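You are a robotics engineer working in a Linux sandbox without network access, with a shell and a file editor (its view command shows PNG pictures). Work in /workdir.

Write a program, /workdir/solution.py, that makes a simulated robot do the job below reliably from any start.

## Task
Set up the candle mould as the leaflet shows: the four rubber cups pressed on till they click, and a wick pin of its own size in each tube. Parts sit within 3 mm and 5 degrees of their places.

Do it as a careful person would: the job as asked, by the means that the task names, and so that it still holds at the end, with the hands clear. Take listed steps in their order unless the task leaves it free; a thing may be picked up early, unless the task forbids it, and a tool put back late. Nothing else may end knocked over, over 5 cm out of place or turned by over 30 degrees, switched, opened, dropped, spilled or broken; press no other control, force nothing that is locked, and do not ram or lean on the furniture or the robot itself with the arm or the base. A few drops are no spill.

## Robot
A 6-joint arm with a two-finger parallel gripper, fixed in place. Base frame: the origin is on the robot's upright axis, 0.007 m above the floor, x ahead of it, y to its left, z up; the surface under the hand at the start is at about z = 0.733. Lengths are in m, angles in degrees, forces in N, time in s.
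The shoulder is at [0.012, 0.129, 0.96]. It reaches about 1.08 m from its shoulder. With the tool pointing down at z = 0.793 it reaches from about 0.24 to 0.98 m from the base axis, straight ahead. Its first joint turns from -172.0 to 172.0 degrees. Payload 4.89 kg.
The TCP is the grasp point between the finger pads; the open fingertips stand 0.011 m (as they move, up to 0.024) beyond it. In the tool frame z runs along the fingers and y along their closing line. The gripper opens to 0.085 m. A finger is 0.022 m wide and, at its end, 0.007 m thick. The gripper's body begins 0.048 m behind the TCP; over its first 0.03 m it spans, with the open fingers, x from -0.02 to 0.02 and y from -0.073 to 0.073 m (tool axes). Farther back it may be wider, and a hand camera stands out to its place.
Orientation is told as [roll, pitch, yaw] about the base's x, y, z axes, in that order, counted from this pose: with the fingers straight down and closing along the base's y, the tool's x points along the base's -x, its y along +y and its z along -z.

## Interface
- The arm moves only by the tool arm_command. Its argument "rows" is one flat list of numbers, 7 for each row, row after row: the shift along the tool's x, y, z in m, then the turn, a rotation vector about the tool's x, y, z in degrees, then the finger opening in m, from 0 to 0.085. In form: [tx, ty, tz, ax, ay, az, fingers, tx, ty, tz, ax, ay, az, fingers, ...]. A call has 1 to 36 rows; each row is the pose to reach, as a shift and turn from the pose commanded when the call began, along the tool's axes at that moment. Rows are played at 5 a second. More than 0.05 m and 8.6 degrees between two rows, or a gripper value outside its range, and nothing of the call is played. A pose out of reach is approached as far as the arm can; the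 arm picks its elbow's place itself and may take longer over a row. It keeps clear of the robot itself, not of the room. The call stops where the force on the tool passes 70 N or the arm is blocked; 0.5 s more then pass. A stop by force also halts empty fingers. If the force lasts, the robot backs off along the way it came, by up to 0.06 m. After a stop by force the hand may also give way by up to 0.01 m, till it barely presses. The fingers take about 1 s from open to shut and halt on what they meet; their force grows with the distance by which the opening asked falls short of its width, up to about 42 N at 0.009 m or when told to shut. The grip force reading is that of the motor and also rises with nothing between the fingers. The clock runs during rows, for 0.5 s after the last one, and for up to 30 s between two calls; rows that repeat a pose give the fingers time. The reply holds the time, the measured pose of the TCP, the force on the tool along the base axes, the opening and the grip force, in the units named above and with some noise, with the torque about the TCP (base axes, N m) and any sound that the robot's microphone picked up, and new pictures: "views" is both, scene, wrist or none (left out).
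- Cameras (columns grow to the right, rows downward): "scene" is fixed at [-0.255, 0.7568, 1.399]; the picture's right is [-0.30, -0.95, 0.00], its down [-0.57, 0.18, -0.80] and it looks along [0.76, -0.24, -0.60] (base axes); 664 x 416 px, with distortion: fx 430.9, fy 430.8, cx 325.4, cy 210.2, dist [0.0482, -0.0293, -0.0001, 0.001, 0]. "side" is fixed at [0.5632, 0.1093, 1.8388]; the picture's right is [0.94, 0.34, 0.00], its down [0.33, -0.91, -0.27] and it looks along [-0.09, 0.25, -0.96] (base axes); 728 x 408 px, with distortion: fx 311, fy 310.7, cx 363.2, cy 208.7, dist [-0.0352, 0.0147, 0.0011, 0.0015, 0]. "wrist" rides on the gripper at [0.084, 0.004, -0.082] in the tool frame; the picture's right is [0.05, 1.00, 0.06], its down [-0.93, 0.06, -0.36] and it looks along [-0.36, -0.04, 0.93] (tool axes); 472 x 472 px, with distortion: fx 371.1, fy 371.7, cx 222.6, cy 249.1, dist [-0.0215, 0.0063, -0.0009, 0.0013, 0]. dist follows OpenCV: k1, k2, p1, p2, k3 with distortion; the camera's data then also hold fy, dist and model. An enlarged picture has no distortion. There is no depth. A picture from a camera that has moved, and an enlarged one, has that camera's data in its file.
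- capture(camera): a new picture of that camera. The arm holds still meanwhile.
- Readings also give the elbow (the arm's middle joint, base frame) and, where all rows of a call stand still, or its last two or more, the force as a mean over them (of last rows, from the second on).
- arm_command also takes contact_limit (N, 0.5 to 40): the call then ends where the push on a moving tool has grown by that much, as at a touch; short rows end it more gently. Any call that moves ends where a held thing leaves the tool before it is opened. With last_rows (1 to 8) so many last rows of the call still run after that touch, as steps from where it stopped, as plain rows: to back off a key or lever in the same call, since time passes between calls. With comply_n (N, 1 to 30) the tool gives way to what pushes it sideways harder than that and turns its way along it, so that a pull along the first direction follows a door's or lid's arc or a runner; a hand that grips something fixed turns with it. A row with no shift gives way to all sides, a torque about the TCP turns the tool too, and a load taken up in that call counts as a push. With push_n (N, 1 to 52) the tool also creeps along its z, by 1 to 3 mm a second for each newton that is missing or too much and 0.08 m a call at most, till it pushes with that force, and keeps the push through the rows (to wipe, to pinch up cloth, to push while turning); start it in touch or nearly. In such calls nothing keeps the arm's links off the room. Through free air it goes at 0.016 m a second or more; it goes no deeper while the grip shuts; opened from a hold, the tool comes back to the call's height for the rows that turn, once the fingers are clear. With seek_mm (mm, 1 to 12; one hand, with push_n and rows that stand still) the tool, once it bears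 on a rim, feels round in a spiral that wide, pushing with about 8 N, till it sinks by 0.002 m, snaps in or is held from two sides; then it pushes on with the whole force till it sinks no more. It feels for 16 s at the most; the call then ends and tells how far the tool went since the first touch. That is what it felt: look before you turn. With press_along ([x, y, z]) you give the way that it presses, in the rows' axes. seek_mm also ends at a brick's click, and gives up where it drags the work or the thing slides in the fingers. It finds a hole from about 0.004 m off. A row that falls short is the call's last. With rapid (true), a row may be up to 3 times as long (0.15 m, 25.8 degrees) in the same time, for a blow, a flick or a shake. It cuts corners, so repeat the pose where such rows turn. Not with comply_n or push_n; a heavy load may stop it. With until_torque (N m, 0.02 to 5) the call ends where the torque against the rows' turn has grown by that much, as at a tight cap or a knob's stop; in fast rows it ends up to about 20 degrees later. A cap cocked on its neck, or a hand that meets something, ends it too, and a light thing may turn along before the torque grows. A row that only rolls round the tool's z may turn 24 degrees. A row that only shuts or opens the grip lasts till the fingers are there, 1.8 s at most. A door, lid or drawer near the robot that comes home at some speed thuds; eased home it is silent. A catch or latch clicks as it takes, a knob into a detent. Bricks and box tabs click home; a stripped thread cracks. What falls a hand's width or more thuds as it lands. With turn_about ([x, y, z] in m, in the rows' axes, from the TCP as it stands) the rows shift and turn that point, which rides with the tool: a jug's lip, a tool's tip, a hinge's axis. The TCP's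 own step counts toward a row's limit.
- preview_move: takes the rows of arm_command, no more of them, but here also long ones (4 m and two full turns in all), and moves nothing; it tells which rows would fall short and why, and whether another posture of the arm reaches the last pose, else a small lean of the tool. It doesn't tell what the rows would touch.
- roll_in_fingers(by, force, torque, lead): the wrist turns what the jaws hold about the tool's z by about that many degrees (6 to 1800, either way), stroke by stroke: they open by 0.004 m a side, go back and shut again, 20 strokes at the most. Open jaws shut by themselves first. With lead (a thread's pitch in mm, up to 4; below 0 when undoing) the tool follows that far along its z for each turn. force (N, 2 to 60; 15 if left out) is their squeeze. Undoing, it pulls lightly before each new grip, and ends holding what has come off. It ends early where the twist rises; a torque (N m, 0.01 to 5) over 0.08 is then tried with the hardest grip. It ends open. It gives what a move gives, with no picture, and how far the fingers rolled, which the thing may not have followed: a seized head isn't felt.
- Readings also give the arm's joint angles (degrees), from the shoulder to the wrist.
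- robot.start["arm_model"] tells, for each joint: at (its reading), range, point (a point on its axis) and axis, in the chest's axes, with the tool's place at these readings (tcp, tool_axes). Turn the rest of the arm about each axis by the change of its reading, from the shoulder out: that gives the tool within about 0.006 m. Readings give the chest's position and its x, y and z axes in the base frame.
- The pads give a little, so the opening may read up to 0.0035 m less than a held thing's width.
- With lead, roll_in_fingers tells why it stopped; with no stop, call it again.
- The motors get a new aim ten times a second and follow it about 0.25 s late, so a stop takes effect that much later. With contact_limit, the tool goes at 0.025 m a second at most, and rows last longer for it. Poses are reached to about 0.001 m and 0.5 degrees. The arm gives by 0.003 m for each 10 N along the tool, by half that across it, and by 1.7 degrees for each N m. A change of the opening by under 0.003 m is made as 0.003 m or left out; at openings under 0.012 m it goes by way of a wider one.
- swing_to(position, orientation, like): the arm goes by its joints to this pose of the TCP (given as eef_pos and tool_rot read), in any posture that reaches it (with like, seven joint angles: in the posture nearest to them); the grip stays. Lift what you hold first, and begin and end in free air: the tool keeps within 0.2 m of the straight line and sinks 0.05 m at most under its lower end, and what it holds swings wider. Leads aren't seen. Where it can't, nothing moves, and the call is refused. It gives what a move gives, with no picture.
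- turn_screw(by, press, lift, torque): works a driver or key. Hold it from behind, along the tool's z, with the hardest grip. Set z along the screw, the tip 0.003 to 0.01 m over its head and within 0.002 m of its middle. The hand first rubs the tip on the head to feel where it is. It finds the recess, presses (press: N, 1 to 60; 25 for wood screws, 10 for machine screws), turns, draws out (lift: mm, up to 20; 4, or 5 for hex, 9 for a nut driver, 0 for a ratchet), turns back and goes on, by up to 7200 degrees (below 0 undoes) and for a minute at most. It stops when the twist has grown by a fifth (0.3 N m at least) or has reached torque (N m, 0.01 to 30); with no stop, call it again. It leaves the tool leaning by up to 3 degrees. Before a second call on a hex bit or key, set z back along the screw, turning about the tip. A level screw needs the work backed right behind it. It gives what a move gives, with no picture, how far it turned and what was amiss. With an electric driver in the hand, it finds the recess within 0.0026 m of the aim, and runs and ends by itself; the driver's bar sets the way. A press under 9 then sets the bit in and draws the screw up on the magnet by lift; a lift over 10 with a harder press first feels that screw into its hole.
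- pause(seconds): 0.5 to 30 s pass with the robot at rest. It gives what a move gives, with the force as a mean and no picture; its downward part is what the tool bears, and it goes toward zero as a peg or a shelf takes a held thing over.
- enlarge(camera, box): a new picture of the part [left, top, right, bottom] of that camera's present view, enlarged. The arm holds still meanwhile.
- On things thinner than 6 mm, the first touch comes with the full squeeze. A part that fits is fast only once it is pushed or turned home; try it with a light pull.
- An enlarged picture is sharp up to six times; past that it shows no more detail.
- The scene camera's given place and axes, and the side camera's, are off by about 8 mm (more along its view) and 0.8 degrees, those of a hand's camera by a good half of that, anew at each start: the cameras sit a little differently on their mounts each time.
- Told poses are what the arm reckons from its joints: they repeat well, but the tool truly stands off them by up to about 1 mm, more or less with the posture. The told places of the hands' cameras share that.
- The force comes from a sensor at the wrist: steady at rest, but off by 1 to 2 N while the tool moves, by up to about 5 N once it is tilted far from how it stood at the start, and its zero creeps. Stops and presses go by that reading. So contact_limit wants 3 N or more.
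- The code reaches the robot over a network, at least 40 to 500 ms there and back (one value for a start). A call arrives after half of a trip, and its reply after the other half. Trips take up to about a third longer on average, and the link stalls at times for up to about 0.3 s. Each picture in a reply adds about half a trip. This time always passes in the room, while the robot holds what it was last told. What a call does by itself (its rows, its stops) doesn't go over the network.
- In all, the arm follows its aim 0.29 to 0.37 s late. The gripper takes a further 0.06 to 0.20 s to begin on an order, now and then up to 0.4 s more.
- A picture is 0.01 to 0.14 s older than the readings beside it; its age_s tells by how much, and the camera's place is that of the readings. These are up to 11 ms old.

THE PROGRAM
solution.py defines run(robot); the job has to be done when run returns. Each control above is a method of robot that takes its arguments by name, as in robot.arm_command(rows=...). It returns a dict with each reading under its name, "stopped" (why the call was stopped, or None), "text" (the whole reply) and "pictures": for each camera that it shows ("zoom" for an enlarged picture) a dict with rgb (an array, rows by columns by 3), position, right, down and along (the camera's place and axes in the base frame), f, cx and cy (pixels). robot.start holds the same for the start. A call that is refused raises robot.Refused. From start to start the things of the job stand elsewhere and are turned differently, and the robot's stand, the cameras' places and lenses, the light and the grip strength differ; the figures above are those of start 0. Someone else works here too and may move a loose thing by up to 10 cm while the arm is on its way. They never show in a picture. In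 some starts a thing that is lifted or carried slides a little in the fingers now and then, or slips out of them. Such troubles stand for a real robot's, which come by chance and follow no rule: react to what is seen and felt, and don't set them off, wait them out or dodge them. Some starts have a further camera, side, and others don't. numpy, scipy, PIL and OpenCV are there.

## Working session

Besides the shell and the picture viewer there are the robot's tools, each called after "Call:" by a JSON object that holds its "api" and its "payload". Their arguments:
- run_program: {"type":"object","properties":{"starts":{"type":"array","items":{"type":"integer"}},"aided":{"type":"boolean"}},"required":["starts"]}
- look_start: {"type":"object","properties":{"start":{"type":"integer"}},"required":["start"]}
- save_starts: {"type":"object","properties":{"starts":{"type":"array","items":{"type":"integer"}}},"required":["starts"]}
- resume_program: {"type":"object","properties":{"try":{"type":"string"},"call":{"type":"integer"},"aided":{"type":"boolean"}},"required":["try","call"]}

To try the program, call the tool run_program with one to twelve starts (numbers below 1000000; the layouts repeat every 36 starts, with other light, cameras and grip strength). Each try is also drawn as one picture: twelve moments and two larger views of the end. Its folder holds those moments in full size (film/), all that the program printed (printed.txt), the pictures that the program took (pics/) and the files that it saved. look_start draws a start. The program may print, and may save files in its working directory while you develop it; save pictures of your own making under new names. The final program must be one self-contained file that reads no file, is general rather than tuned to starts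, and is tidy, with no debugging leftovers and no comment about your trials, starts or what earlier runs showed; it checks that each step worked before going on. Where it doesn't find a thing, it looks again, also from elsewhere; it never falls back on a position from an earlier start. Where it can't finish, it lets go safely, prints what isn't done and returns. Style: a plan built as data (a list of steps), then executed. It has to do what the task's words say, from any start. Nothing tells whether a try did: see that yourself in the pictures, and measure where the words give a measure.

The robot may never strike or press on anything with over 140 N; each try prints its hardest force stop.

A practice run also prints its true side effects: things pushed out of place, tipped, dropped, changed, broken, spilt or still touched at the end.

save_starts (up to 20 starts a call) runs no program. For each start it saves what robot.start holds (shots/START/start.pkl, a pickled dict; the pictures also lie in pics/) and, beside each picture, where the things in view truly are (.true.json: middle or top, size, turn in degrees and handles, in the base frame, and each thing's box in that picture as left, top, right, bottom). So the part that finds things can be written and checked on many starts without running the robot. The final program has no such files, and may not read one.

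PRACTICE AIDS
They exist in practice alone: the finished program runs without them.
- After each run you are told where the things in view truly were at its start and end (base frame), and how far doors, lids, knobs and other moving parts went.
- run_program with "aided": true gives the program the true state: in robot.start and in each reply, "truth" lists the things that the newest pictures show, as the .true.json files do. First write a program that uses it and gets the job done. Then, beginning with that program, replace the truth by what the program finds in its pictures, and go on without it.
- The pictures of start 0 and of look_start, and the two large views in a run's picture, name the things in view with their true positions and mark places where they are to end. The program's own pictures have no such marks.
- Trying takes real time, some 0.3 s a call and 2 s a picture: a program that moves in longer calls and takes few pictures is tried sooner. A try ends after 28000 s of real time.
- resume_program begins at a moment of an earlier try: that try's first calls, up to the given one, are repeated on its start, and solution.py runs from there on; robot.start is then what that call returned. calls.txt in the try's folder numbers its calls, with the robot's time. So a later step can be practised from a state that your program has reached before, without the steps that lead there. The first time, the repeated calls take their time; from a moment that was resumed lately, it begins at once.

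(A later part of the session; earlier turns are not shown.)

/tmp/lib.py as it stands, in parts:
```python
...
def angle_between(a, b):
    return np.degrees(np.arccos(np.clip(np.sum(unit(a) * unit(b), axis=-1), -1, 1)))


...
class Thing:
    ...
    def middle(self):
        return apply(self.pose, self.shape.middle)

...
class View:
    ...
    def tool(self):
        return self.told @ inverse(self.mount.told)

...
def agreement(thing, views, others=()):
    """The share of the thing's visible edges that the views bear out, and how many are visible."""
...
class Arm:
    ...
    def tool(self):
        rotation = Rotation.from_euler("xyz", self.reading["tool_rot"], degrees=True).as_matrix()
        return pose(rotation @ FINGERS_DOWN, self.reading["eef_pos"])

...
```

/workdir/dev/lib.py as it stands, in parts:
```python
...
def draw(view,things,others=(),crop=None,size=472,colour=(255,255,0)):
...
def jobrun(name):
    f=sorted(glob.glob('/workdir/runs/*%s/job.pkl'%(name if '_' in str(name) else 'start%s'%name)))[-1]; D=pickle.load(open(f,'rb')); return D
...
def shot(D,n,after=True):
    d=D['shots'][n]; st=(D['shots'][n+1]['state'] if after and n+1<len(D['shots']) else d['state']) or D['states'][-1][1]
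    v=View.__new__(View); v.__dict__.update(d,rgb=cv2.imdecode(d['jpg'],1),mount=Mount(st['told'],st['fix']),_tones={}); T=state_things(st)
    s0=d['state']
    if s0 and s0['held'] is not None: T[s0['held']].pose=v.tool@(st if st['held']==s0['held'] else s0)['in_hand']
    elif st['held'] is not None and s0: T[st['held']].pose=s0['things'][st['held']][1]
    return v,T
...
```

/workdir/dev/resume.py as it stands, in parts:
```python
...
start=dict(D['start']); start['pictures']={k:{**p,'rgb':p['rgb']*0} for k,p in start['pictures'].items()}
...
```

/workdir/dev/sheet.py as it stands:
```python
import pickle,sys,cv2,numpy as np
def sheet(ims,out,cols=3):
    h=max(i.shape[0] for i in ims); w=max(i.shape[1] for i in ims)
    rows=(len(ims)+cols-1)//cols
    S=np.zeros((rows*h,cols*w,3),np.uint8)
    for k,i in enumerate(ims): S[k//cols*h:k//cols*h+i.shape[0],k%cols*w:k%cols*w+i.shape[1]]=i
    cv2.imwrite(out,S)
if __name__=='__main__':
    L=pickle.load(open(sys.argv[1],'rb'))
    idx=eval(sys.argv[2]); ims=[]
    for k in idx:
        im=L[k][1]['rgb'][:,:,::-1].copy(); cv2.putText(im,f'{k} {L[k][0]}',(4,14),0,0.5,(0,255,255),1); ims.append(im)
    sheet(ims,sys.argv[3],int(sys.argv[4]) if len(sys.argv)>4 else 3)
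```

View /workdir/runs/037_start108/film.png

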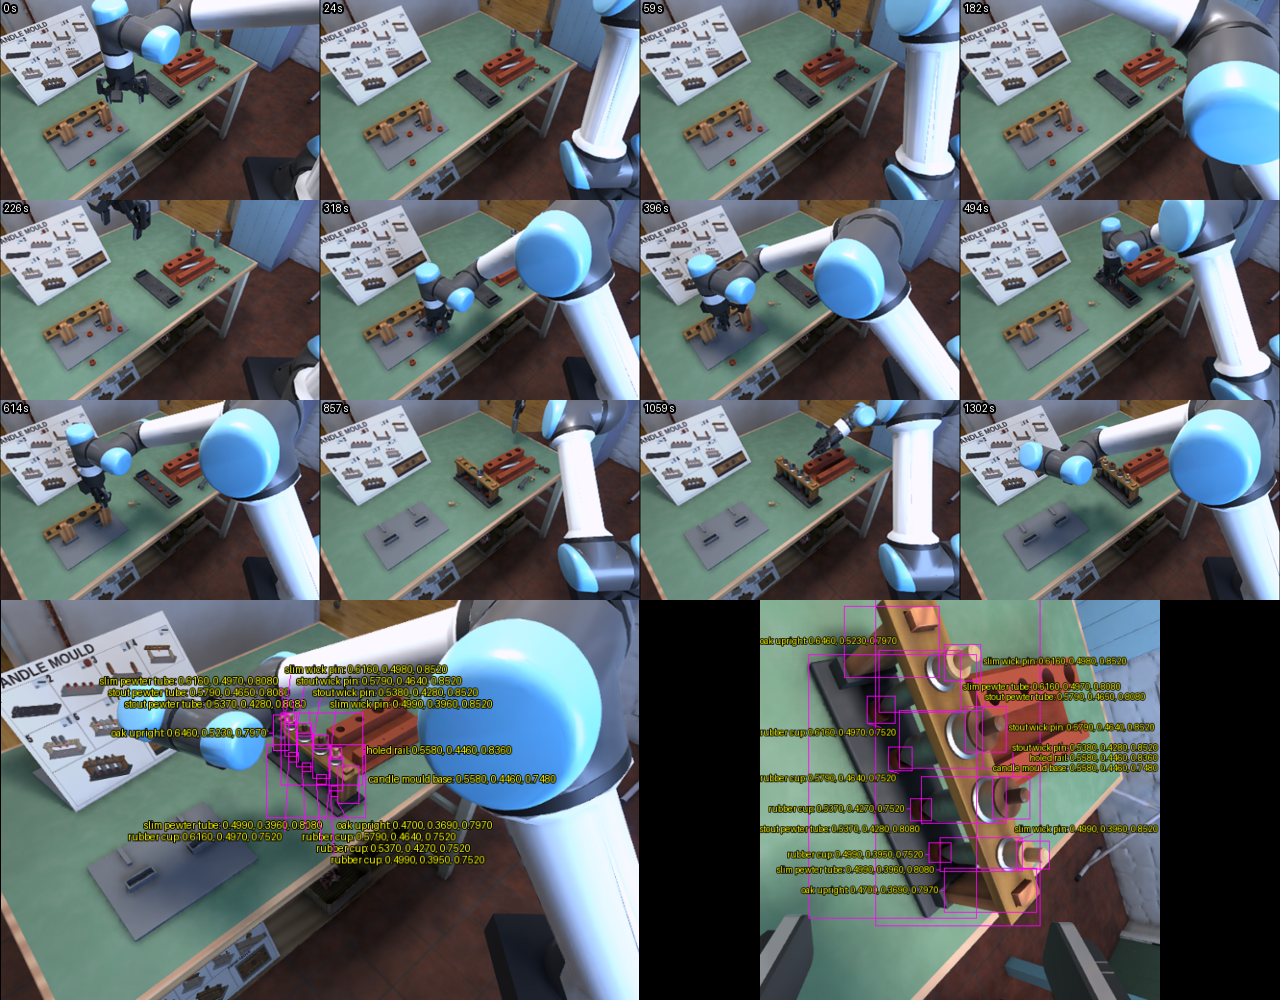

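```bash
cd /workdir && awk '/fit the stout tube at -29/,/fit the slim pin at -81/' runs/037_start104/out.txt | cut -c1-150
```

```text
 613 == fit the stout tube at -29 mm call 305
 624 inspect stout tube[0.639 0.203 0.792]/0 [0.2 -0.1 0.1] v75:0.76/221 v76:0.78/222 
 624 take cost 0.6 hold 0 tilt 0>0 open +14 call 309
 633   lower short 0.1 
 639   held [0 -0.1] 0.1 w-1.2/17N v77:0.88/197 v78:0.80/148 
 652   held [-0.1 0] 0.1 w-1.2/18N v79:0.79/149 
 652   mould [0.1 0.4 0] v79:0.73/680 
 658   lower short 32.9 touch
 678   press (8,) [0 -2 -32.6] [1.3, 1.5, 5.6] None
 693   mould [-0.1 -0.2 0.3] v81:0.81/1218 
 693 inspect stout tube[0.468 0.504 0.813]/0 [0.8 0.4 0.3] v80:0.87/194 v81:0.84/190 
 693   in_place stout tube -29 [0.4 -0.1 0.7][0 0 0]  
 693 == fit the stout tube at +29 mm call 330
 701 inspect stout tube[0.727 0.343 0.8]/0 [0.1 0.1 0.2] v82:0.84/221 v83:0.79/198 
 701 take cost 0.6 hold 0 tilt 0>0 open +22 call 334
 709   lower short -0.2 
 715   held [0 -0.1] 0.0 w-1.5/18N v84:0.85/193 v85:0.76/150 
 723   held [0 -0.1] 0.1 w-1.5/18N v86:0.70/149 
 723   mould [-0.2 0.1 0] v86:0.73/829 
 731   lower short 1.9 touch
 743   mould [0.4 -0.3 0.2] v88:0.79/1276 
 743 inspect stout tube[0.501 0.546 0.813]/0 [0.7 0.7 0] v87:0.84/164 v88:0.85/165 
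 743   in_place stout tube 29 [0.1 -0.1 0.4][0 0 0]  
 743 == fit the slim tube at -81 mm call 353
 751 inspect slim tube[0.559 0.252 0.752]/86 [0.2 0.2 -0.1] v89:0.85/176 v90:0.85/198 
 751 take cost 4.0 hold 0 tilt 16>70 open +22 call 357
 759   lower short -0.2 
 765   held [0.1 0.1] 0.2 w-1.8/21N v91:0.88/172 v92:0.81/150 
 776   held [0 0.1] -0.1 w-1.8/21N v93:0.85/150 
 776   mould [-0.9 0 0] v93:0.76/257 
 782   lower short 33.0 touch
 789   press (8,) [1.1 -0.7 -31.6] [-0.8, 0.7, 1.8] it sank and bears again, or is held from two sides
 801   mould [0.2 -0.5 -0.3] v95:0.75/1207 
 801 inspect slim tube[0.438 0.464 0.813]/0 [0.3 -0.2 -0.2] v94:0.87/154 v95:0.84/150 
 801   in_place slim tube -81 [-0.7 0.5 0.7][0 0 0]  
 801 == fit the slim tube at +81 mm call 377
 810   mould [0.5 1.2 -0.1] v97:0.76/385 
 810 inspect slim tube[0.495 0.391 0.752]/86 [0 0.7 -0.1] v96:0.84/173 v97:0.86/172 
 810 take cost 8.0 hold 3 tilt 14>14 open +22 call 381
 818   lower short -0.8 
 823   held [0 0] 0.3 w-0.0/18N v98:0.80/194 v99:0.76/159 
 836   held [0.1 0.1] -0.3 w-0.0/17N v100:0.76/159 
 840   lower short 1.1 
 850 inspect slim tube[0.381 0.62 0.752]/86 [0.7 0 0.1] v101:0.75/174 v102:0.89/173 
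 850 take cost 3.4 hold 0 tilt 26>60 open +22 call 398
 858   lower short -0.0 
 864   held [0.1 0] 0.4 w-1.5/21N v103:0.78/169 v104:0.85/150 
 878   held [0.1 0] -0.0 w-1.5/21N v105:0.89/150 
 878   mould [-0.6 -0.6 0] v105:0.82/261 
 884   lower short 33.1 touch
 904   press (8,) [-0.8 -2.4 -31.8] [-0.8, 1.7, 7.0] None
 916   mould [0.2 0.4 0.6] v107:0.76/1247 
 916 inspect slim tube[0.531 0.583 0.813]/0 [0.4 0.5 0.1] v106:0.82/132 v107:0.84/133 
 916   in_place slim tube 81 [-0.1 -1 0.2][0 0 0]  
 916 == fit the stout pin at -29 mm call 419
 925 inspect stout pin[0.832 0.327 0.751]/68 [0.4 0.4 -0.5] v108:0.90/179 v109:0.87/174 
 925 take cost 3.6 hold 0 tilt 12>60 open +32 call 423
 941   lower short 0.6 
 946   held [0 0] -0.1 w-0.3/20N v110:0.90/150 v111:0.84/54 
 960   held [-0.1 -0.1] -0.1 w-0.3/19N v112:0.80/52 
 960   mould [0.6 -0.3 0] v112:0.68/281 
 960   DOUBT stout tube[0.469 0.504 0.813]/0 v112:0.21/42
 978   lower short 0.1 
 989   mould [0 -0.3 -0.7] v114:0.78/1358 
 989 inspect stout tube[0.47 0.504 0.818]/4 [1.2 -0.2 5.2] v113:0.86/193 v114:0.87/184 
 989   NOT in place stout tube -29 [0.9 -0.9 6.6][-2.8 -3.1 -0.1]  
 989 take cost 0.6 hold 0 tilt 4>0 open +22 call 447
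 999   lower short -0.3 
1001   STOP row 5: the held thing left the tool
1006   held [0 0] 0.0 w-5.1/0N v115:0.87/181 
1010 SETBACK the stout tube didn't come with the hand  call 456
1022   mould [0 0 0.1] v118:0.75/1500 
1022 inspect stout tube[0.47 0.504 0.818]/5 [0.5 0.1 0.4] v117:0.86/196 v118:0.88/190 
1022   NOT in place stout tube -29 [1.2 -1 6.5][-3.4 -3.7 0]  
1022 take cost 0.6 hold 0 tilt 5>0 open +22 call 461
1031   lower short -0.6 
1038   held [0 0.1] 0.1 w-1.5/17N v119:0.86/180 v120:0.78/148 
1040   held [0 0] -0.1 w-1.5/17N v121:0.79/149 
1040   mould [0.1 0.7 0] v121:0.79/988 
1048   lower short 2.3 touch
1058   mould [-0.3 -0.6 -0.2] v123:0.78/1383 
1058 inspect stout tube[0.468 0.504 0.813]/0 [0.5 0.3 0.2] v122:0.86/192 v123:0.83/182 
1058   in_place stout tube -29 [0.3 0.5 1.1][0 0 0]  
1058 SETBACK a tube was out of its seat  call 479
1066 inspect stout pin[0.396 0.634 0.751]/68 [0.5 -0.9 -1.2] v124:0.86/180 v125:0.76/185 
1066 take cost 3.0 hold 0 tilt 18>50 open +32 call 483
1078   lower short 0.3 
1083   held [-0.1 -0.1] -0.2 w-0.0/20N v126:0.90/152 v127:0.86/57 
1094   held [0.1 0.1] 0.2 w-0.0/20N v128:0.80/58 
1094   mould [-0.3 0.4 0] v128:0.79/376 
1100   lower short 2.1 touch
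1110   mould [-0.1 -0.2 -0.4] v130:0.86/1136 
1110 inspect stout pin[0.468 0.504 0.856]/0 [-0.1 0.1 -0.1] v129:0.86/145 v130:0.86/132 
1110   in_place stout pin -29 [0.4 0.8 1.4][0 0 0]  
1110 == fit the stout pin at +29 mm call 503
1119 inspect stout pin[0.719 0.164 0.751]/68 [0.1 0.5 0.2] v131:0.85/179 v132:0.87/185 
1119 take cost 3.6 hold 0 tilt 28>40 open +9 call 507
1129   lower short 0.6 
1134   held [0.1 0.1] 0.1 w-0.0/20N v133:0.86/155 v134:0.81/60 
1148   held [0 0] -0.0 w-0.3/20N v135:0.72/60 
1148   mould [0.2 0.2 0] v135:0.79/666 
1154   lower short 3.0 touch
1164   mould [-0.4 -0.2 0.1] v137:0.83/1200 
1164 inspect stout pin[0.501 0.546 0.856]/0 [0.3 -0.4 0.9] v136:0.85/169 v137:0.86/136 
1164   in_place stout pin 29 [0.3 -0.4 1.2][0 0 0]  
1164 == fit the slim pin at -81 mm call 527
```

```bash
cd /workdir && grep -B4 -A3 "press (8" runs/037_start103/out.txt runs/037_start108/out.txt -h | cut -c1-150; cat parts/60_grasps.py
```

```text
 567   held [-0.1 0] -0.3 w0.0/39N v66:0.84/268 v67:0.79/188 
 579   held [-0.1 -0.4] -0.2 w0.0/39N v68:0.77/187 
 579   mould [-0.1 0.3 0] v68:0.88/510 
 586   lower short 15.3 touch
 594   press (8,) [0.1 0.8 -12.6] [-0.9, 0.2, 1.9] it sank and bears again, or is held from two sides
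 607 inspect rail[0.563 0.491 0.849]/0 [0.9 -0.8 0.3] v69:0.79/413 v70:0.83/376 
 607   in_place rail 0 [-0.5 1 -0.2][0 0 0.2]  
 607 == fit the stout tube at -29 mm call 290
--
 635   held [0.1 -0.1] -0.1 w-1.3/20N v73:0.85/197 v74:0.81/147 
 646   held [0.2 0.1] -0.2 w-1.3/20N v75:0.75/147 
 646   mould [0.1 -0.5 0] v75:0.70/329 
 653   lower short 34.0 touch
 673   press (8,) [0.7 1.7 -33.6] [-3.1, 0.5, 7.5] None
 686   mould [-0.4 1.1 0.5] v77:0.73/1069 
 686 inspect stout tube[0.589 0.503 0.821]/0 [0.9 0.6 0.8] v76:0.82/190 v77:0.86/183 
 686   in_place stout tube -29 [-1.2 -0.4 0.7][0 0 0]  
--
 712   held [0 -0.1] 0.1 w-1.3/19N v80:0.83/196 v81:0.77/148 
 721   held [0.3 0] -0.2 w-1.3/20N v82:0.79/148 
 721   mould [0 -0.6 0] v82:0.72/402 
 728   lower short 33.7 touch
 732   press (8,) [0 0.4 -33.7] [-0.6, 0.1, 1.4] it sank and bears again, or is held from two sides
 744   mould [0.1 0.8 -0.1] v84:0.79/1155 
 744 inspect stout tube[0.538 0.481 0.821]/0 [0.2 0.3 0.2] v83:0.82/190 v84:0.85/182 
 744   in_place stout tube 29 [-0.8 0.1 0.7][0 0 0]  
--
 887   held [0.2 0.2] 0.1 w-2.2/19N v99:0.78/152 v100:0.87/89 
 900   held [0 0.1] 0.2 w-2.2/19N v101:0.83/92 
 900   mould [-0.2 -1.6 0] v101:0.79/694 
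 907   lower short 34.3 touch
 927   press (8,) [-1.8 -2.5 -32.2] [-0.6, 4.8, 7.0] None
 939   mould [0.4 1.2 -0.6] v103:0.63/1019 
 939 inspect slim tube[0.491 0.461 0.822]/0 [0 -0.8 0.4] v102:0.87/141 v103:0.84/152 
 939   in_place slim tube 81 [-0.7 0.9 1.3][0 0 0]  
--
 622   held [0.1 0.1] 0.1 w0.6/29N v76:0.76/122 v77:0.74/104 
 630   held [0 0] -0.0 w0.2/29N v78:0.74/97 
 630   mould [0.5 -0.5 0] v78:0.77/293 
 634   lower short 20.0 touch
 653   press (8,) [0.9 -0.4 -18.1] [-4.8, 3.8, 5.5] None
 664   mould [0.2 0.6 0.1] v80:0.80/549 
 664 inspect upright[0.471 0.369 0.797]/0 [-0.3 1.2 -0.4] v79:0.84/90 v80:0.70/171 
 664   in_place upright -122 [0.3 0.5 -0.5][0 0 0.3]  
--
 857   held [0.2 0.1] -0.1 w-1.5/20N v104:0.80/195 v105:0.78/147 
 866   held [-0.3 -0.1] -0.0 w-1.5/19N v106:0.75/149 
 866   mould [0.1 0 0] v106:0.67/604 
 872   lower short 34.1 touch
 892   press (8,) [1.3 0.9 -33.8] [-4.0, -2.9, 7.0] None
 903   mould [-0.1 0 -0.3] v108:0.66/1093 
 903 inspect stout tube[0.579 0.465 0.808]/0 [0.3 0.4 0.2] v107:0.59/191 v108:0.79/191 
 903   in_place stout tube 29 [1 0.7 -0.7][0 0 0]  
# ---------------------------------------------------------------- taking hold

class Hold(NamedTuple):
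    """Two opposite points (mm) where the pads may take a thing, which is alike for some length up its axis.

    Only a firm hold will do for fitting the thing. bite: how far (mm) the pads should reach past the points.
    sides: from where the hand may come, as angles round the line between the points. release: how much
    wider (mm) the fingers open to let go; they must not then match another width of the thing and catch it.
    """
    left: tuple
    right: tuple
    length: float = 0
    cost: float = 0
    firm: bool = False
    bite: float = 3
    sides: range = range(0, 360, 10)
    release: float = 10


def across(width, low, high, side=Y, off_axis=0, **traits):
    middle = Z * low + np.cross(Z, side) * off_axis
    return Hold(tuple(middle - side * width / 2), tuple(middle + side * width / 2), high - low, **traits)


def cup_holds():
    top, middle = across(22, 8.5, 16, firm=True, sides=range(-30, 31, 10)), across(22, 4, 12, cost=0.3)
    rims = [across(22, low, low + 5, cost=0.6, sides=range(0, 360, 5)) for low in (0, 11)]
    return [top, middle, *rims, Hold((0, 6, 0), (0, 6, 16), cost=2, sides=range(1))]


def upright_holds():
    faces = [across(13.7, 78, 98, firm=True), across(13.7, 10, 30)]
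    edges = [across(width, low, low + 12, X, off_axis, cost=cost, firm=low > 60) for off_axis in (-4, 4)
             for width, low, cost in ((49.6, 72, 0.6), (23.8, 94, 1.4), (49.6, 44, 0.4), (49.6, 12, 1.4))]
    return faces + edges


def tube_holds(bore):
    neck = across(2 * bore + 3, 97, 112, firm=True)
    body = [across(2 * bore + 1.4, 58, 76), across(2 * bore + 1.4, 74, 90, cost=0.3),
            across(2 * bore + 1.4, 44, 60, cost=0.3), across(2 * bore + 1.4, 28, 42, cost=1)]
    collar_and_mouth = Hold((0, bore + 3, 91.6), (0, bore - 2.1, 112.1), cost=2, bite=1, sides=range(1))
    return [neck, *body, collar_and_mouth]


def pin_holds(bore):
    knob = across(12, 45, 59, firm=True, release=6)
    rim, wire = across(2 * bore + 3.4, 40, 43, cost=1), across(3, 15, 31, cost=1.5)
    head, ends = Hold((0, 3 - bore, 33), (0, 4, 61), cost=2), Hold((0, 0, 0), (0, 2, 61), cost=2)
    return [knob, rim, wire, head, ends]


HOLDS = {
    "cup": cup_holds(),
    "upright": upright_holds(),
    "rail": [across(52, 0, 12, off_axis=x, cost=abs(x) / 20, firm=abs(x) < 40) for x in (0, -30, 30, -55, 55)],
    **{f"{size} tube": tube_holds(bore) for size, bore in BORE.items()},
    **{f"{size} pin": pin_holds(bore) for size, bore in BORE.items()},
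}
APPROACH = 0.045
SHUT, RUN_UP, NUDGE = 0.002, 0.019, 0.014


@lru_cache(maxsize=None)
def grips(shape, hold):
    """Poses of the tool on a shape that take it by a hold, each with its cost and the width between the pads."""
    left, right = np.multiply([hold.left, hold.right], shape.mm)
    width, closing, bite = np.linalg.norm(right - left), unit(right - left), hold.bite * MM
    tip = tip_reach(width)
    line = (left + right) / 2 + np.outer(np.linspace(0, hold.length, 16), Z) * shape.mm
    offsets = np.array([(x, 0, tip / MM - depth) for x in range(-10, 11) for depth in range(2, 18)]) * MM
    found = []
    for R in turn(closing, hold.sides) @ np.roll(frame(closing, -Z), -1, axis=1):
        held, body = ((points - line.mean(0)) @ R + offsets[:, None] for points in (line, shape.skin[::2]))
        cover = np.clip(np.minimum((11 - np.abs(held[..., 0]) / MM) / 3, (tip - held[..., 2]) / bite), 0, 1.5)
        cover = np.minimum(cover, 0.7 + 0.2 * cover).mean(1)
        aside, wide, beyond = np.abs(body[..., 0]), np.abs(body[..., 1]) > width / 2 + 0.5 * MM, body[..., 2] - tip
        fouled = (wide & (aside < 12.5 * MM) & (beyond < bite - 1.5 * MM)) | ((aside < 0.04) & (beyond < -0.05))
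        costs = hold.cost + 4 * (1 - cover) + (np.abs(offsets[:, 0]) / 30 + (tip - offsets[:, 2]) / 100) / MM
        kept = []
        for k in np.argsort(costs):
            apart = all(np.linalg.norm(offsets[k] - offsets[j]) > 2.5 * MM for j in kept)
            deeper = bool(kept) and offsets[k, 2] < offsets[kept[0], 2] - 1.5 * MM
            if cover[k] > 0.5 and apart and not deeper and not fouled[k].any():
                kept.append(k)
        found += [(pose(R, line.mean(0) - R @ offsets[k]), costs[k], width, hold) for k in kept]
    return found


class Site:
    """The room round one place: how far a point is, sideways, from anything that stands about as high."""

    HALF, HEIGHT, AMPLE = 110, 160, 6

    def __init__(self, things, centre):
        level = things[0].kit.level
        self.corner = np.r_[centre[:2] - self.HALF * MM, level]
        ground = self.corner[:2] + (np.moveaxis(np.indices((2 * self.HALF,) * 2), 0, -1) + 0.5) * MM
        heights = (Relief(things, level, 0, MM).under(ground) - level) / MM
        tops = np.clip(heights + 1.8, 0, self.HEIGHT - 1).astype(int)
        self.gaps = np.full((self.HEIGHT, *tops.shape), self.AMPLE, np.float32)
        levels = np.union1d([0], tops)
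        for low, high in zip(levels, levels[1:]):
            gaps = cv2.distanceTransform(np.uint8(tops < high), cv2.DIST_L2, 3) - 0.5
            self.gaps[low:high, 1:-1, 1:-1] = np.minimum(gaps, self.AMPLE)[1:-1, 1:-1]

    def gap(self, poses, opening):
        """For each tool pose, the least room (mm) round the fingers."""
        points = hand_shape(round(opening, 3)).skin @ np.swapaxes(poses[:, :3, :3], 1, 2) + poses[:, None, :3, 3]
        cells = np.clip((points - self.corner) / MM, 0, np.roll(self.gaps.shape, -1) - 1).astype(int)
        return self.gaps[cells[..., 2], cells[..., 0], cells[..., 1]].min(1).astype(float)


def tightness(gap):
    return np.where(gap > 0.4, 6 / np.maximum(gap, 0.4) - 1, np.inf)


def effort(poses, widths, rise, room, most_tilt):
    """A cost for coming straight down to each tool pose from some height; infinite where that plainly fails."""
    tilt, cant = (np.degrees(np.arccos(np.clip(-poses[..., 2, k], -1, 1))) - level for k, level in ((2, 0), (1, 90)))
    costs = np.where((tilt < most_tilt) & (np.abs(cant) < 35), (tilt / 42) ** 2 + (cant / 15) ** 2, np.inf)
    usable = np.nonzero(costs < np.inf)
    poses, half, tip = poses[usable], widths[usable[0]] / 2 + 3 * MM, tip_reach(widths[usable[0]])
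    corners = np.array([(np.full(len(tip), x * MM), y * half, tip) for x in (-10, 10) for y in (-1, 1)])
    corners = np.einsum("nij,kjn->kni", poses[:, :3, :3], corners) + poses[:, :3, 3]
    raised = shifted(poses, Z * rise)
    stretch = room.kinematics.solve(raised)[1]
    possible = room.kinematics.reaches(poses) & room.kinematics.reaches(raised) & (stretch < 0.988)
    possible &= np.all(corners[..., 2] > room.exact.under(corners) + MM, axis=0)
    possible[possible] = room.body_gap(poses[possible], thinning=12) > 0.006
    costs[usable] += np.where(possible, 25 * np.maximum(stretch - 0.95, 0), np.inf)
    return costs


def spins(thing):
    """The turns round its axis that leave a thing as it is."""
    return pose(turn(Z, np.arange(0, 360, 10 if thing.family in ROUND else 180)))


def nearest_spin(thing, goal):
    """Of the poses that look like the goal, the one that takes the least turning."""
    x = thing.pose[:3, 0]
    return pose(frame(goal[:3, 2], x if thing.family in ROUND else goal[:3, 0] * (goal[:3, 0] @ x)), goal[:3, 3])


def resting_poses(thing, spot, tilt):
    """Poses of a thing that rests on a spot at some tilt, turned this way and that."""
    yaws = [0] if thing.family in ROUND and tilt % 180 == 0 else [-130, -90, -65, -40, 0, 40, 65, 90, 130, 180]
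    rotations = turn(Z, bearing(spot) - 90 + np.array(yaws)) @ turn(X, tilt)
    places = spot - rotations @ thing.shape.middle * (1, 1, 0)
    return list(pose(rotations, places - Z * (thing.shape.skin @ rotations[0, 2]).min()))


class Move(NamedTuple):
    """A way to carry a thing: the tool's pose on it, its width there, the opening to come with, and where it goes."""
    cost: float
    thing: Thing = None
    hold: Hold = None
    grip: np.ndarray = None
    width: float = 0
    opening: float = 0
    goal: np.ndarray = None


def plan_move(thing, goals, rise, others, kinematics, failed, fitting):
    """The cheapest way to take a thing and lower it, by some way, to one of the goals. They lie close together."""
    if thing.family in ROUND:
        thing.pose = pose(frame(thing.axis, Z), thing.pose[:3, 3])
    choices = [grip for hold in HOLDS[thing.kind] if hold.firm or not fitting for grip in grips(thing.shape, hold)]
    on_thing = spins(thing) @ np.array([T for T, *_ in choices])[:, None]
    picks = thing.pose @ on_thing
    places = np.concatenate([goal @ on_thing for goal in goals], axis=1)
    widths, room = np.array([width for _, _, width, _ in choices]), Room(others, kinematics)
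    pick_costs = effort(picks, widths, APPROACH, room, 64)
    for T in failed:
        near = np.linalg.norm(picks[..., :3, 3] - T[:3, 3], axis=-1) < 0.015
        pick_costs += 3 * near * np.exp(-np.sum((picks[..., :3, :3] - T[:3, :3]) ** 2, axis=(-1, -2)) / 0.4)
    place_costs = effort(places, widths, rise, room, 75)
    bounds = pick_costs.min(1) + place_costs.min(1) + [cost for _, cost, *_ in choices]
    best = Move(np.inf)
    if bounds.min() == np.inf:
        return best
    around, between = Site(others + [thing], thing.middle), Site(others, thing.middle)
    there = Site(others, thing.at(goals[0]).middle)
    for k in np.argsort(bounds):
        if bounds[k] >= best.cost:
            break
        _, cost, width, hold = choices[k]
        i = np.flatnonzero(pick_costs[k] < best.cost)
        i = i[(between.gap(picks[k, i], width) > 0.4) & (room.body_gap(picks[k, i]) > 0.006)]
        if not len(i):
            continue
        site, play = (around, (14, 22, 32, 9, 6, 4)) if hold.bite > 1 else (between, (10,))
        openings = np.minimum(width + np.multiply(play, MM), OPEN)
        taking = pick_costs[k, i] + [tightness(site.gap(picks[k, i], opening)) for opening in openings]
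        j = np.flatnonzero(cost + taking.min() + place_costs[k] < best.cost)
        j = j[room.body_gap(places[k, j]) > 0.006]
        if not len(j):
            continue
        gaps = np.minimum(there.gap(places[k, j], width), there.gap(places[k, j], width + hold.release * MM))
        leaving = place_costs[k, j] + tightness(gaps)
        cost += taking.min() + leaving.min()
        if cost < best.cost:
            opening, pick = np.unravel_index(taking.argmin(), taking.shape)
            grip = on_thing[k, i[pick]]
            goal = places[k, j[leaving.argmin()]] @ inverse(grip)
            best = Move(cost, thing, hold, grip, width, openings[opening], goal)
    return best


def plan_nudge(thing, others, kinematics):
    """The two tool poses between which the shut fingers push a thing toward more room, or None."""
    skin, floor = thing.skin[::3] - thing.middle * (1, 1, 0), thing.skin[:, 2].min()
    walls = np.vstack([other.skin for other in others])
    walls = cKDTree(walls[walls[:, 2] > floor + 4 * MM, :2] - thing.middle[:2])
    starts, ways, costs = [], [], []
    for heading in turn(Z, np.arange(0, 360, 15)):
        along, aside, _ = (skin @ heading).T
        gaps = walls.query(skin[:, :2] + heading[:2, 0] * NUDGE)[0]
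        cramp = np.mean(0.08 / (np.minimum(gaps, 0.05) + 4 * MM))
        for lane, lean, yaw in product(spaced(aside.min(), aside.max(), 6 * MM), (0, 30), range(0, 360, 90)):
            R = heading @ turn(Y, -lean) @ FINGERS_DOWN @ turn(Z, yaw)
            tips = along[np.abs(aside - lane) < 0.013].min() - RUN_UP, lane, floor + (3.5 + lean / 5) * MM
            starts.append(pose(R, thing.middle * (1, 1, 0) + heading @ tips - R[:, 2] * tip_reach(SHUT)))
            ways.append(heading[:, 0] * (RUN_UP + NUDGE))
            costs.append(cramp + abs(lane) / thing.shape.radius)
    starts, ways, room = np.array(starts), np.array(ways), Room(others, kinematics)
    ends, widths = shifted(starts, ways), np.full(len(starts), SHUT)
    costs = costs + np.maximum(*(effort(poses, widths, APPROACH, room, 64) for poses in (starts, ends)))
    around, between = Site(others + [thing], thing.middle), Site(others, thing.middle)
    for k in np.argsort(costs)[:np.sum(costs < np.inf)]:
        path = straight(starts[k], ends[k], 5 * MM)
        if min(*around.gap(starts[[k]], SHUT), *between.gap(path, SHUT)) > 1.4 and room.body_gap(path).min() > 0.006:
            return starts[k], ends[k]
    return None
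```

```bash
cd /workdir && cat dev/v.py; S=520 python dev/v.py "037_start104:88,93,94,95,105,112"
```

```text
exec(open('dev/lib.py').read())
ims=[]; size=int(os.environ.get('S',300))
for a in sys.argv[1:]:
    name,ns=a.split(':'); D=jobrun(name)
    for n in ns.split(','):
        v,T=shot(D,int(n.strip('r'))); im=draw(v,[] if 'r' in n else T,T,size=size); cv2.putText(im,'%s:%s %s'%(name,n,v.by[0]),(4,14),0,.45,(0,255,255)); ims.append(im)
sheet(ims,'v/x.png',min(len(ims),1500//size))
```

View /workdir/v/x.png

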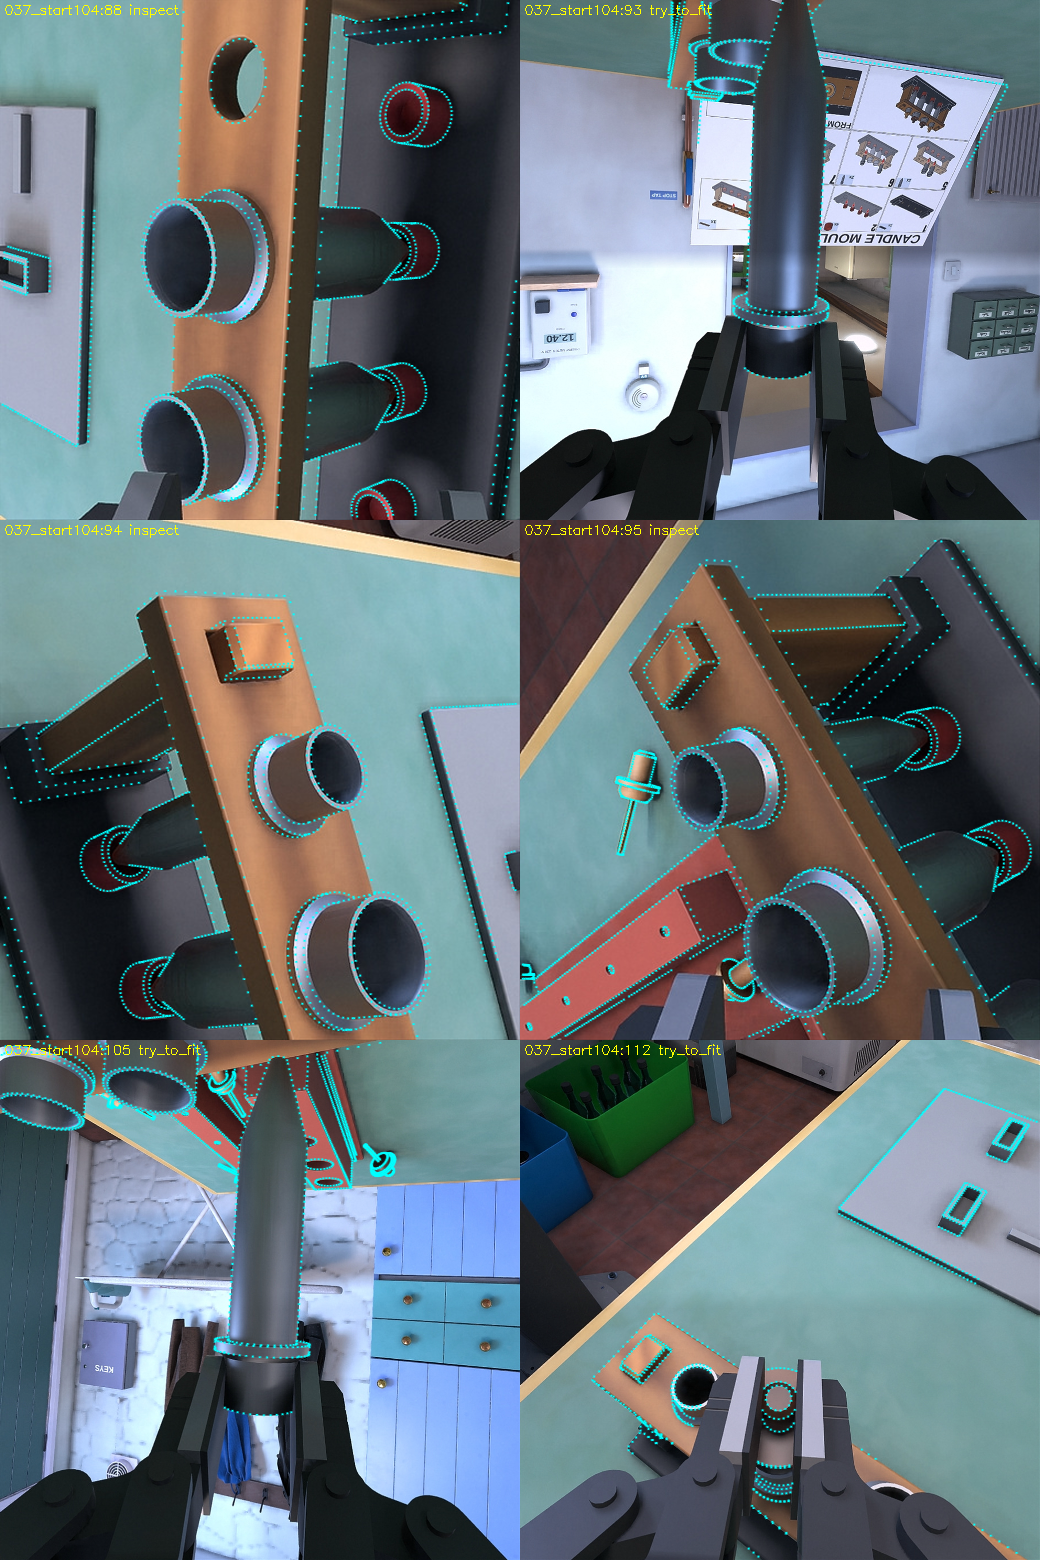

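```bash
cd /workdir && cat > /tmp/a.py <<'E'
exec(open('dev/lib.py').read())
D=jobrun('037_start104'); ims=[]
for n in (106,107,112,113):
    v,T=shot(D,n,after=False); t=[t for t in T if t.kind=='stout tube' and np.linalg.norm(t.middle[:2]-(.468,.504))<.01][0]
    print(n,agreement(t,[v],T))
    if n==112:
        ims+= [draw(v,[],T,crop=t,size=500),draw(v,[t],T,crop=t,size=500)]
    else: ims.append(draw(v,[t],T,size=500))
sheet(ims,'v/x.png',3)
E
python /tmp/a.py; sed -n 425,446p runs/037_start104/calls.txt | cut -c1-220
```

```text
106 (1.9999999996e-10, 1e-09)
107 (0.3854910558969619, 15.518198818094435)
112 (0.21179370783006748, 40.38863854188254)
113 (0.26887737930373506, 191.78966391703852)
425 936.8 s arm_command
426 937.1 s enlarge
427 940.8 s arm_command
428 943.8 s arm_command
429 946.0 s arm_command
430 946.4 s enlarge
431 952.1 s arm_command
432 957.6 s arm_command
433 960.0 s arm_command
434 960.3 s enlarge
435 960.8 s enlarge
436 961.3 s enlarge
437 961.8 s enlarge
438 963.6 s arm_command
439 969.1 s arm_command
440 974.4 s arm_command
441 977.6 s arm_command
442 979.2 s arm_command
443 981.2 s arm_command
444 984.4 s arm_command
445 984.7 s enlarge
446 988.8 s arm_command
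```

View /workdir/v/x.png

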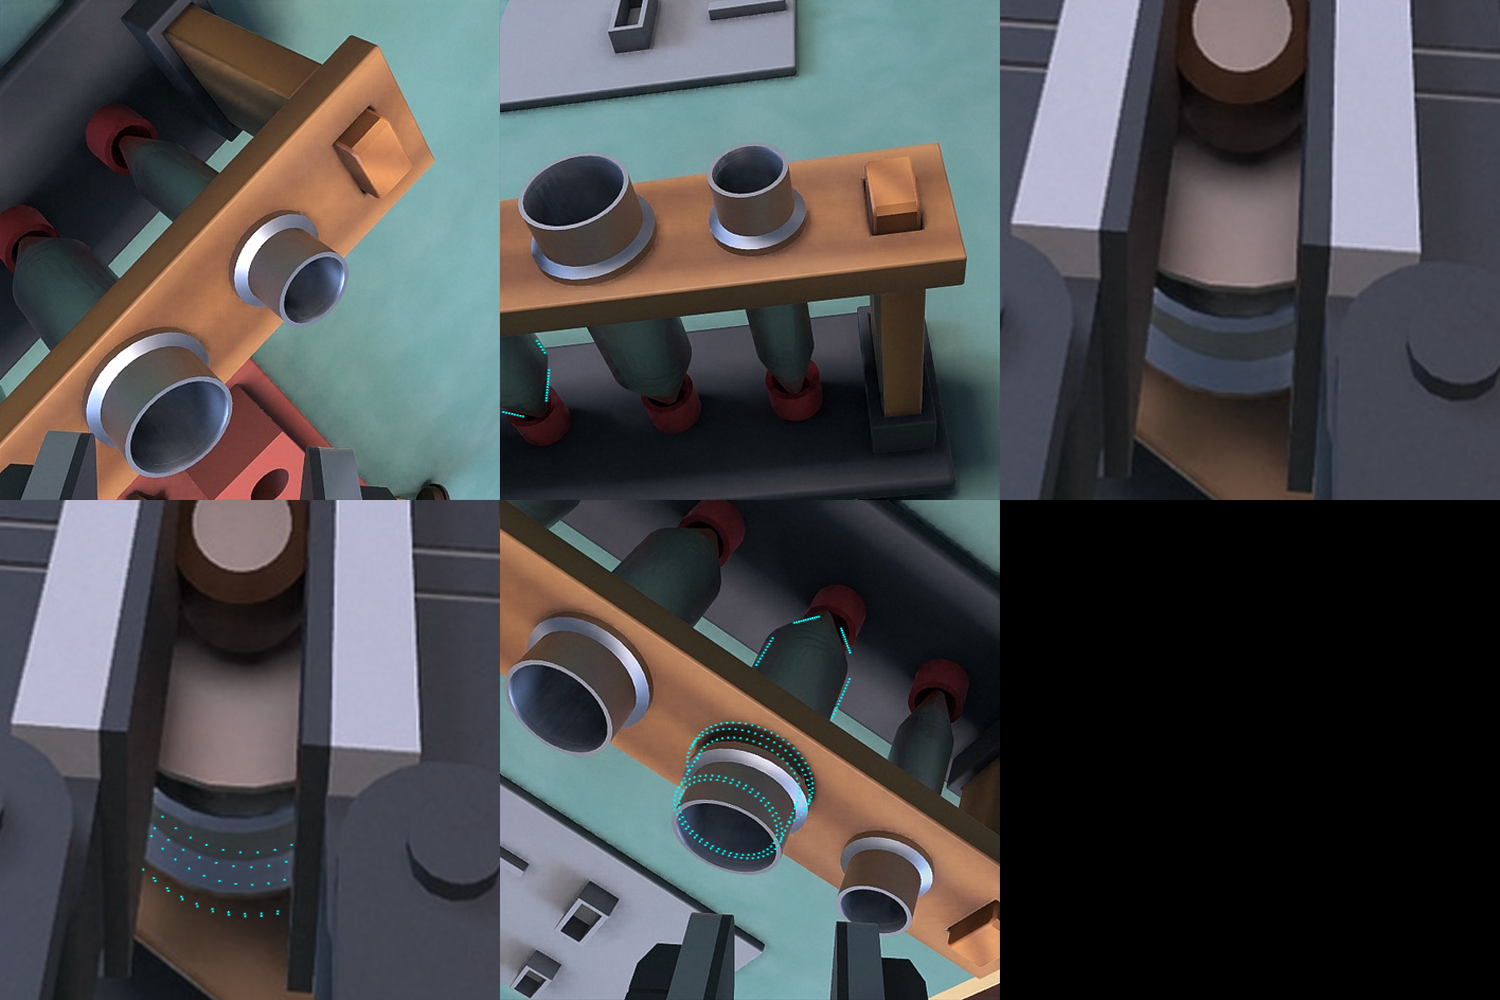

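```bash
cd /workdir && cat > /tmp/a.py <<'E'
exec(open('dev/lib.py').read())
D=jobrun('037_start104'); ims=[]
for n in range(94,113):
    v,T=shot(D,n,after=False); t=[t for t in T if t.kind=='stout tube' and np.linalg.norm(t.middle[:2]-(.468,.504))<.01][0]
    a=agreement(t,[v],T); print(n,D['shots'][n]['by'],np.round(a,2),v.tool[:3,3].round(3),angle_between(v.tool[:3,2],-Z).round())
    if a[1]>10 and n not in(94,95,112): ims.append(draw(v,[t],T,crop=t,size=500)); cv2.putText(ims[-1],str(n),(5,20),0,.6,(0,255,255))
sheet(ims,'v/x.png',3)
E
python /tmp/a.py
```

```text
94 ['inspect', 'look_round'] [  0.84 192.24] [0.556 0.451 0.902] 55.0
95 ['inspect', 'look_round'] [  0.84 191.91] [0.439 0.561 0.926] 38.0
96 ['inspect', 'look_round'] [0.35 2.8 ] [0.537 0.362 0.893] 21.0
97 ['inspect', 'look_round'] [0. 0.] [0.562 0.353 0.881] 29.0
98 ['try_to_fit', 'take'] [0. 0.] [0.496 0.383 0.815] 14.0
99 ['try_to_fit', 'take'] [0. 0.] [0.495 0.383 0.814] 14.0
100 ['try_to_fit', 'lay_down'] [0. 0.] [0.387 0.622 0.814] 14.0
101 ['inspect', 'look_round'] [0. 0.] [0.43  0.623 0.894] 21.0
102 ['inspect', 'look_round'] [ 0.43 32.11] [0.428 0.576 0.889] 26.0
103 ['try_to_fit', 'take'] [0. 0.] [0.327 0.603 0.816] 26.0
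104 ['try_to_fit', 'take'] [0. 0.] [0.326 0.602 0.816] 26.0
105 ['try_to_fit', 'insert'] [  0.82 131.64] [0.522 0.596 0.972] 60.0
106 ['inspect', 'look_round'] [0. 0.] [0.448 0.582 0.937] 36.0
107 ['inspect', 'look_round'] [ 0.39 15.52] [0.637 0.506 0.882] 62.0
108 ['inspect', 'look_round'] [0. 0.] [0.864 0.285 0.895] 21.0
109 ['inspect', 'look_round'] [0. 0.] [0.835 0.216 0.856] 45.0
110 ['try_to_fit', 'take'] [0. 0.] [0.858 0.321 0.822] 12.0
111 ['try_to_fit', 'take'] [0. 0.] [0.859 0.321 0.822] 14.0
112 ['try_to_fit', 'insert'] [ 0.21 40.39] [0.482 0.502 0.941] 60.0
```

View /workdir/v/x.png

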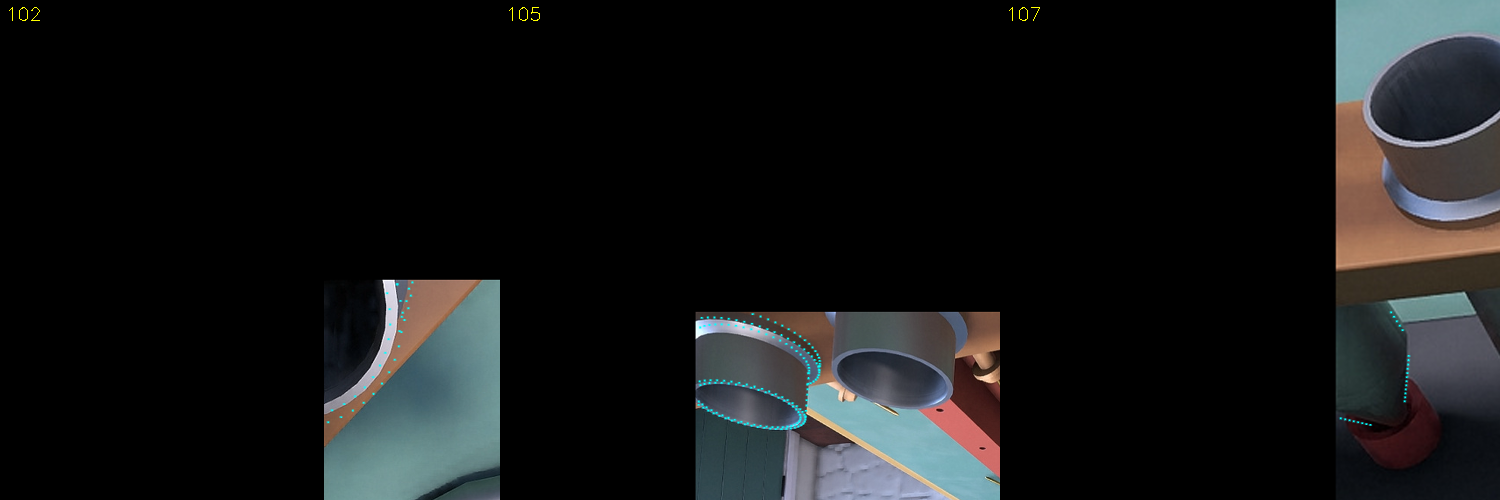

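```bash
cd /workdir && sed -n 404,424p runs/037_start104/calls.txt; cat dev/resume.py; cat > solution.py <<'E'
def run(robot):
    print(robot.start.get('text','')[:600])
E
```

```text
404 864.1 s enlarge
405 869.9 s arm_command
406 875.3 s arm_command
407 877.9 s arm_command
408 878.2 s enlarge
409 878.6 s enlarge
410 879.2 s enlarge
411 879.6 s enlarge
412 884.4 s arm_command
413 904.2 s arm_command
414 906.3 s arm_command
415 908.3 s arm_command
416 911.2 s arm_command
417 911.5 s enlarge
418 916.4 s arm_command
419 916.7 s enlarge
420 920.6 s arm_command
421 921.0 s enlarge
422 925.2 s arm_command
423 925.6 s enlarge
424 931.4 s arm_command
# usage: resume.py run call [extra.py]  -> writes solution.py that goes on from the step that began at that call
exec(open('dev/lib.py').read())
import base64,zlib
D=jobrun(sys.argv[1]); call=int(sys.argv[2]); title,st=[(t,s) for t,s in D['states'] if s and s['calls']==call and t!='restore'][-1]
start=dict(D['start']); start['pictures']={k:{**p,'rgb':p['rgb']*0} for k,p in start['pictures'].items()}
src=''.join(open(f).read() for f in sorted(glob.glob('parts/*.py')))+open('dev/debug.py').read()
src+='\nimport base64,zlib\nRESUME=pickle.loads(zlib.decompress(base64.b64decode(%r)))\n'%base64.b64encode(zlib.compress(pickle.dumps((start,st))))
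src+='PLAN=PLAN[[s.title for s in PLAN].index(%r):]\n'%title
for f in sys.argv[3:]: src+=open(f).read() if f.endswith('.py') else f+'\n'
open('solution.py','w').write(src); print(title)
```

Call:
{"api": "resume_program", "payload": {"try": "037_start104", "call": 413}}

```text
start 104: the program ran to its end; ended at 904 s after 0 calls; force stops 0; side effects: cm tube0 is still touched; picture: runs/038_start104/film.png
truly, at the start (base frame, m): candle mould base middle [0.484, 0.525, 0.756], turned -128.0 degrees; oak upright middle [0.136, 0.78, 0.799], turned 140.0 degrees; oak upright middle [0.236, 0.697, 0.799], turned 140.0 degrees; holed rail middle [0.233, 0.794, 0.761], turned -40.0 degrees; slim pewter tube middle [0.495, 0.391, 0.752], turned 4.0 degrees; slim wick pin middle [0.536, 0.295, 0.755], turned -76.0 degrees; stout pewter tube middle [0.727, 0.343, 0.8], turned 126.0 degrees; stout wick pin middle [0.832, 0.327, 0.752], turned -84.0 degrees; stout pewter tube middle [0.639, 0.203, 0.793], turned -29.0 degrees; stout wick pin middle [0.719, 0.164, 0.752], turned 88.0 degrees; slim pewter tube middle [0.559, 0.252, 0.752], turned -46.0 degrees; slim wick pin middle [0.601, 0.385, 0.762], turned -119.0 degrees; rubber cup middle [0.091, 0.816, 0.756], turned -144.0 degrees; rubber cup middle [0.15, 0.679, 0.756], turned 135.0 degrees; rubber cup middle [0.254, 0.564, 0.748], turned 23.0 degrees; rubber cup middle [0.288, 0.616, 0.748], turned -73.0 degrees
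truly, at the end (base frame, m): candle mould base middle [0.484, 0.525, 0.756], turned -128.0 degrees; oak upright middle [0.415, 0.434, 0.803], turned -38.0 degrees; oak upright middle [0.553, 0.613, 0.803], turned 142.0 degrees; holed rail middle [0.483, 0.523, 0.841], turned -128.0 degrees; slim pewter tube middle [0.53, 0.581, 0.813], turned -107.0 degrees; slim wick pin middle [0.536, 0.295, 0.755], turned -76.0 degrees; stout pewter tube middle [0.499, 0.544, 0.813], turned 165.0 degrees; stout wick pin middle [0.832, 0.327, 0.752], turned -84.0 degrees; stout pewter tube middle [0.469, 0.502, 0.818], turned 44.0 degrees; stout wick pin middle [0.719, 0.164, 0.752], turned 88.0 degrees; slim pewter tube middle [0.437, 0.463, 0.813], turned 149.0 degrees; slim wick pin middle [0.601, 0.385, 0.762], turned -119.0 degrees; rubber cup middle [0.438, 0.465, 0.759], turned -62.0 degrees; rubber cup middle [0.53, 0.584, 0.759], turned 169.0 degrees; rubber cup middle [0.468, 0.503, 0.759], turned -168.0 degrees; rubber cup middle [0.501, 0.546, 0.759], turned -51.0 degrees
time_s: 904.2
eef_pos: [0.5221, 0.5932, 0.8702]
tool_rot: [0.4, -60.3, -57.9]
force: [-0.8, 1.7, 7.0]
mean force: [-1.32, -0.73, 5.39]
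wrist_torque: [-0.12, -0.28, 0.36]
grip_width: 0.0201
gripper_force: 20.7
joint angles: [56.5, 62.6, 0.0, 43.3, 70.4, 142.5, 132.1]
elbow: [0.2619, 0.318, 1.156]
joints allow a turn about the tool's z of: [40.0, -300.0]
the tool went since the first touch: [-0.0003, -0.0027, -0.0003]
chest position: [-0.0001, -0.0, 0.96]
chest axes: [[1.0, 0.0, 0.0001], [0.0, 1.0, 0.0001], [-0.0001, -0.0001, 1.0]]
```

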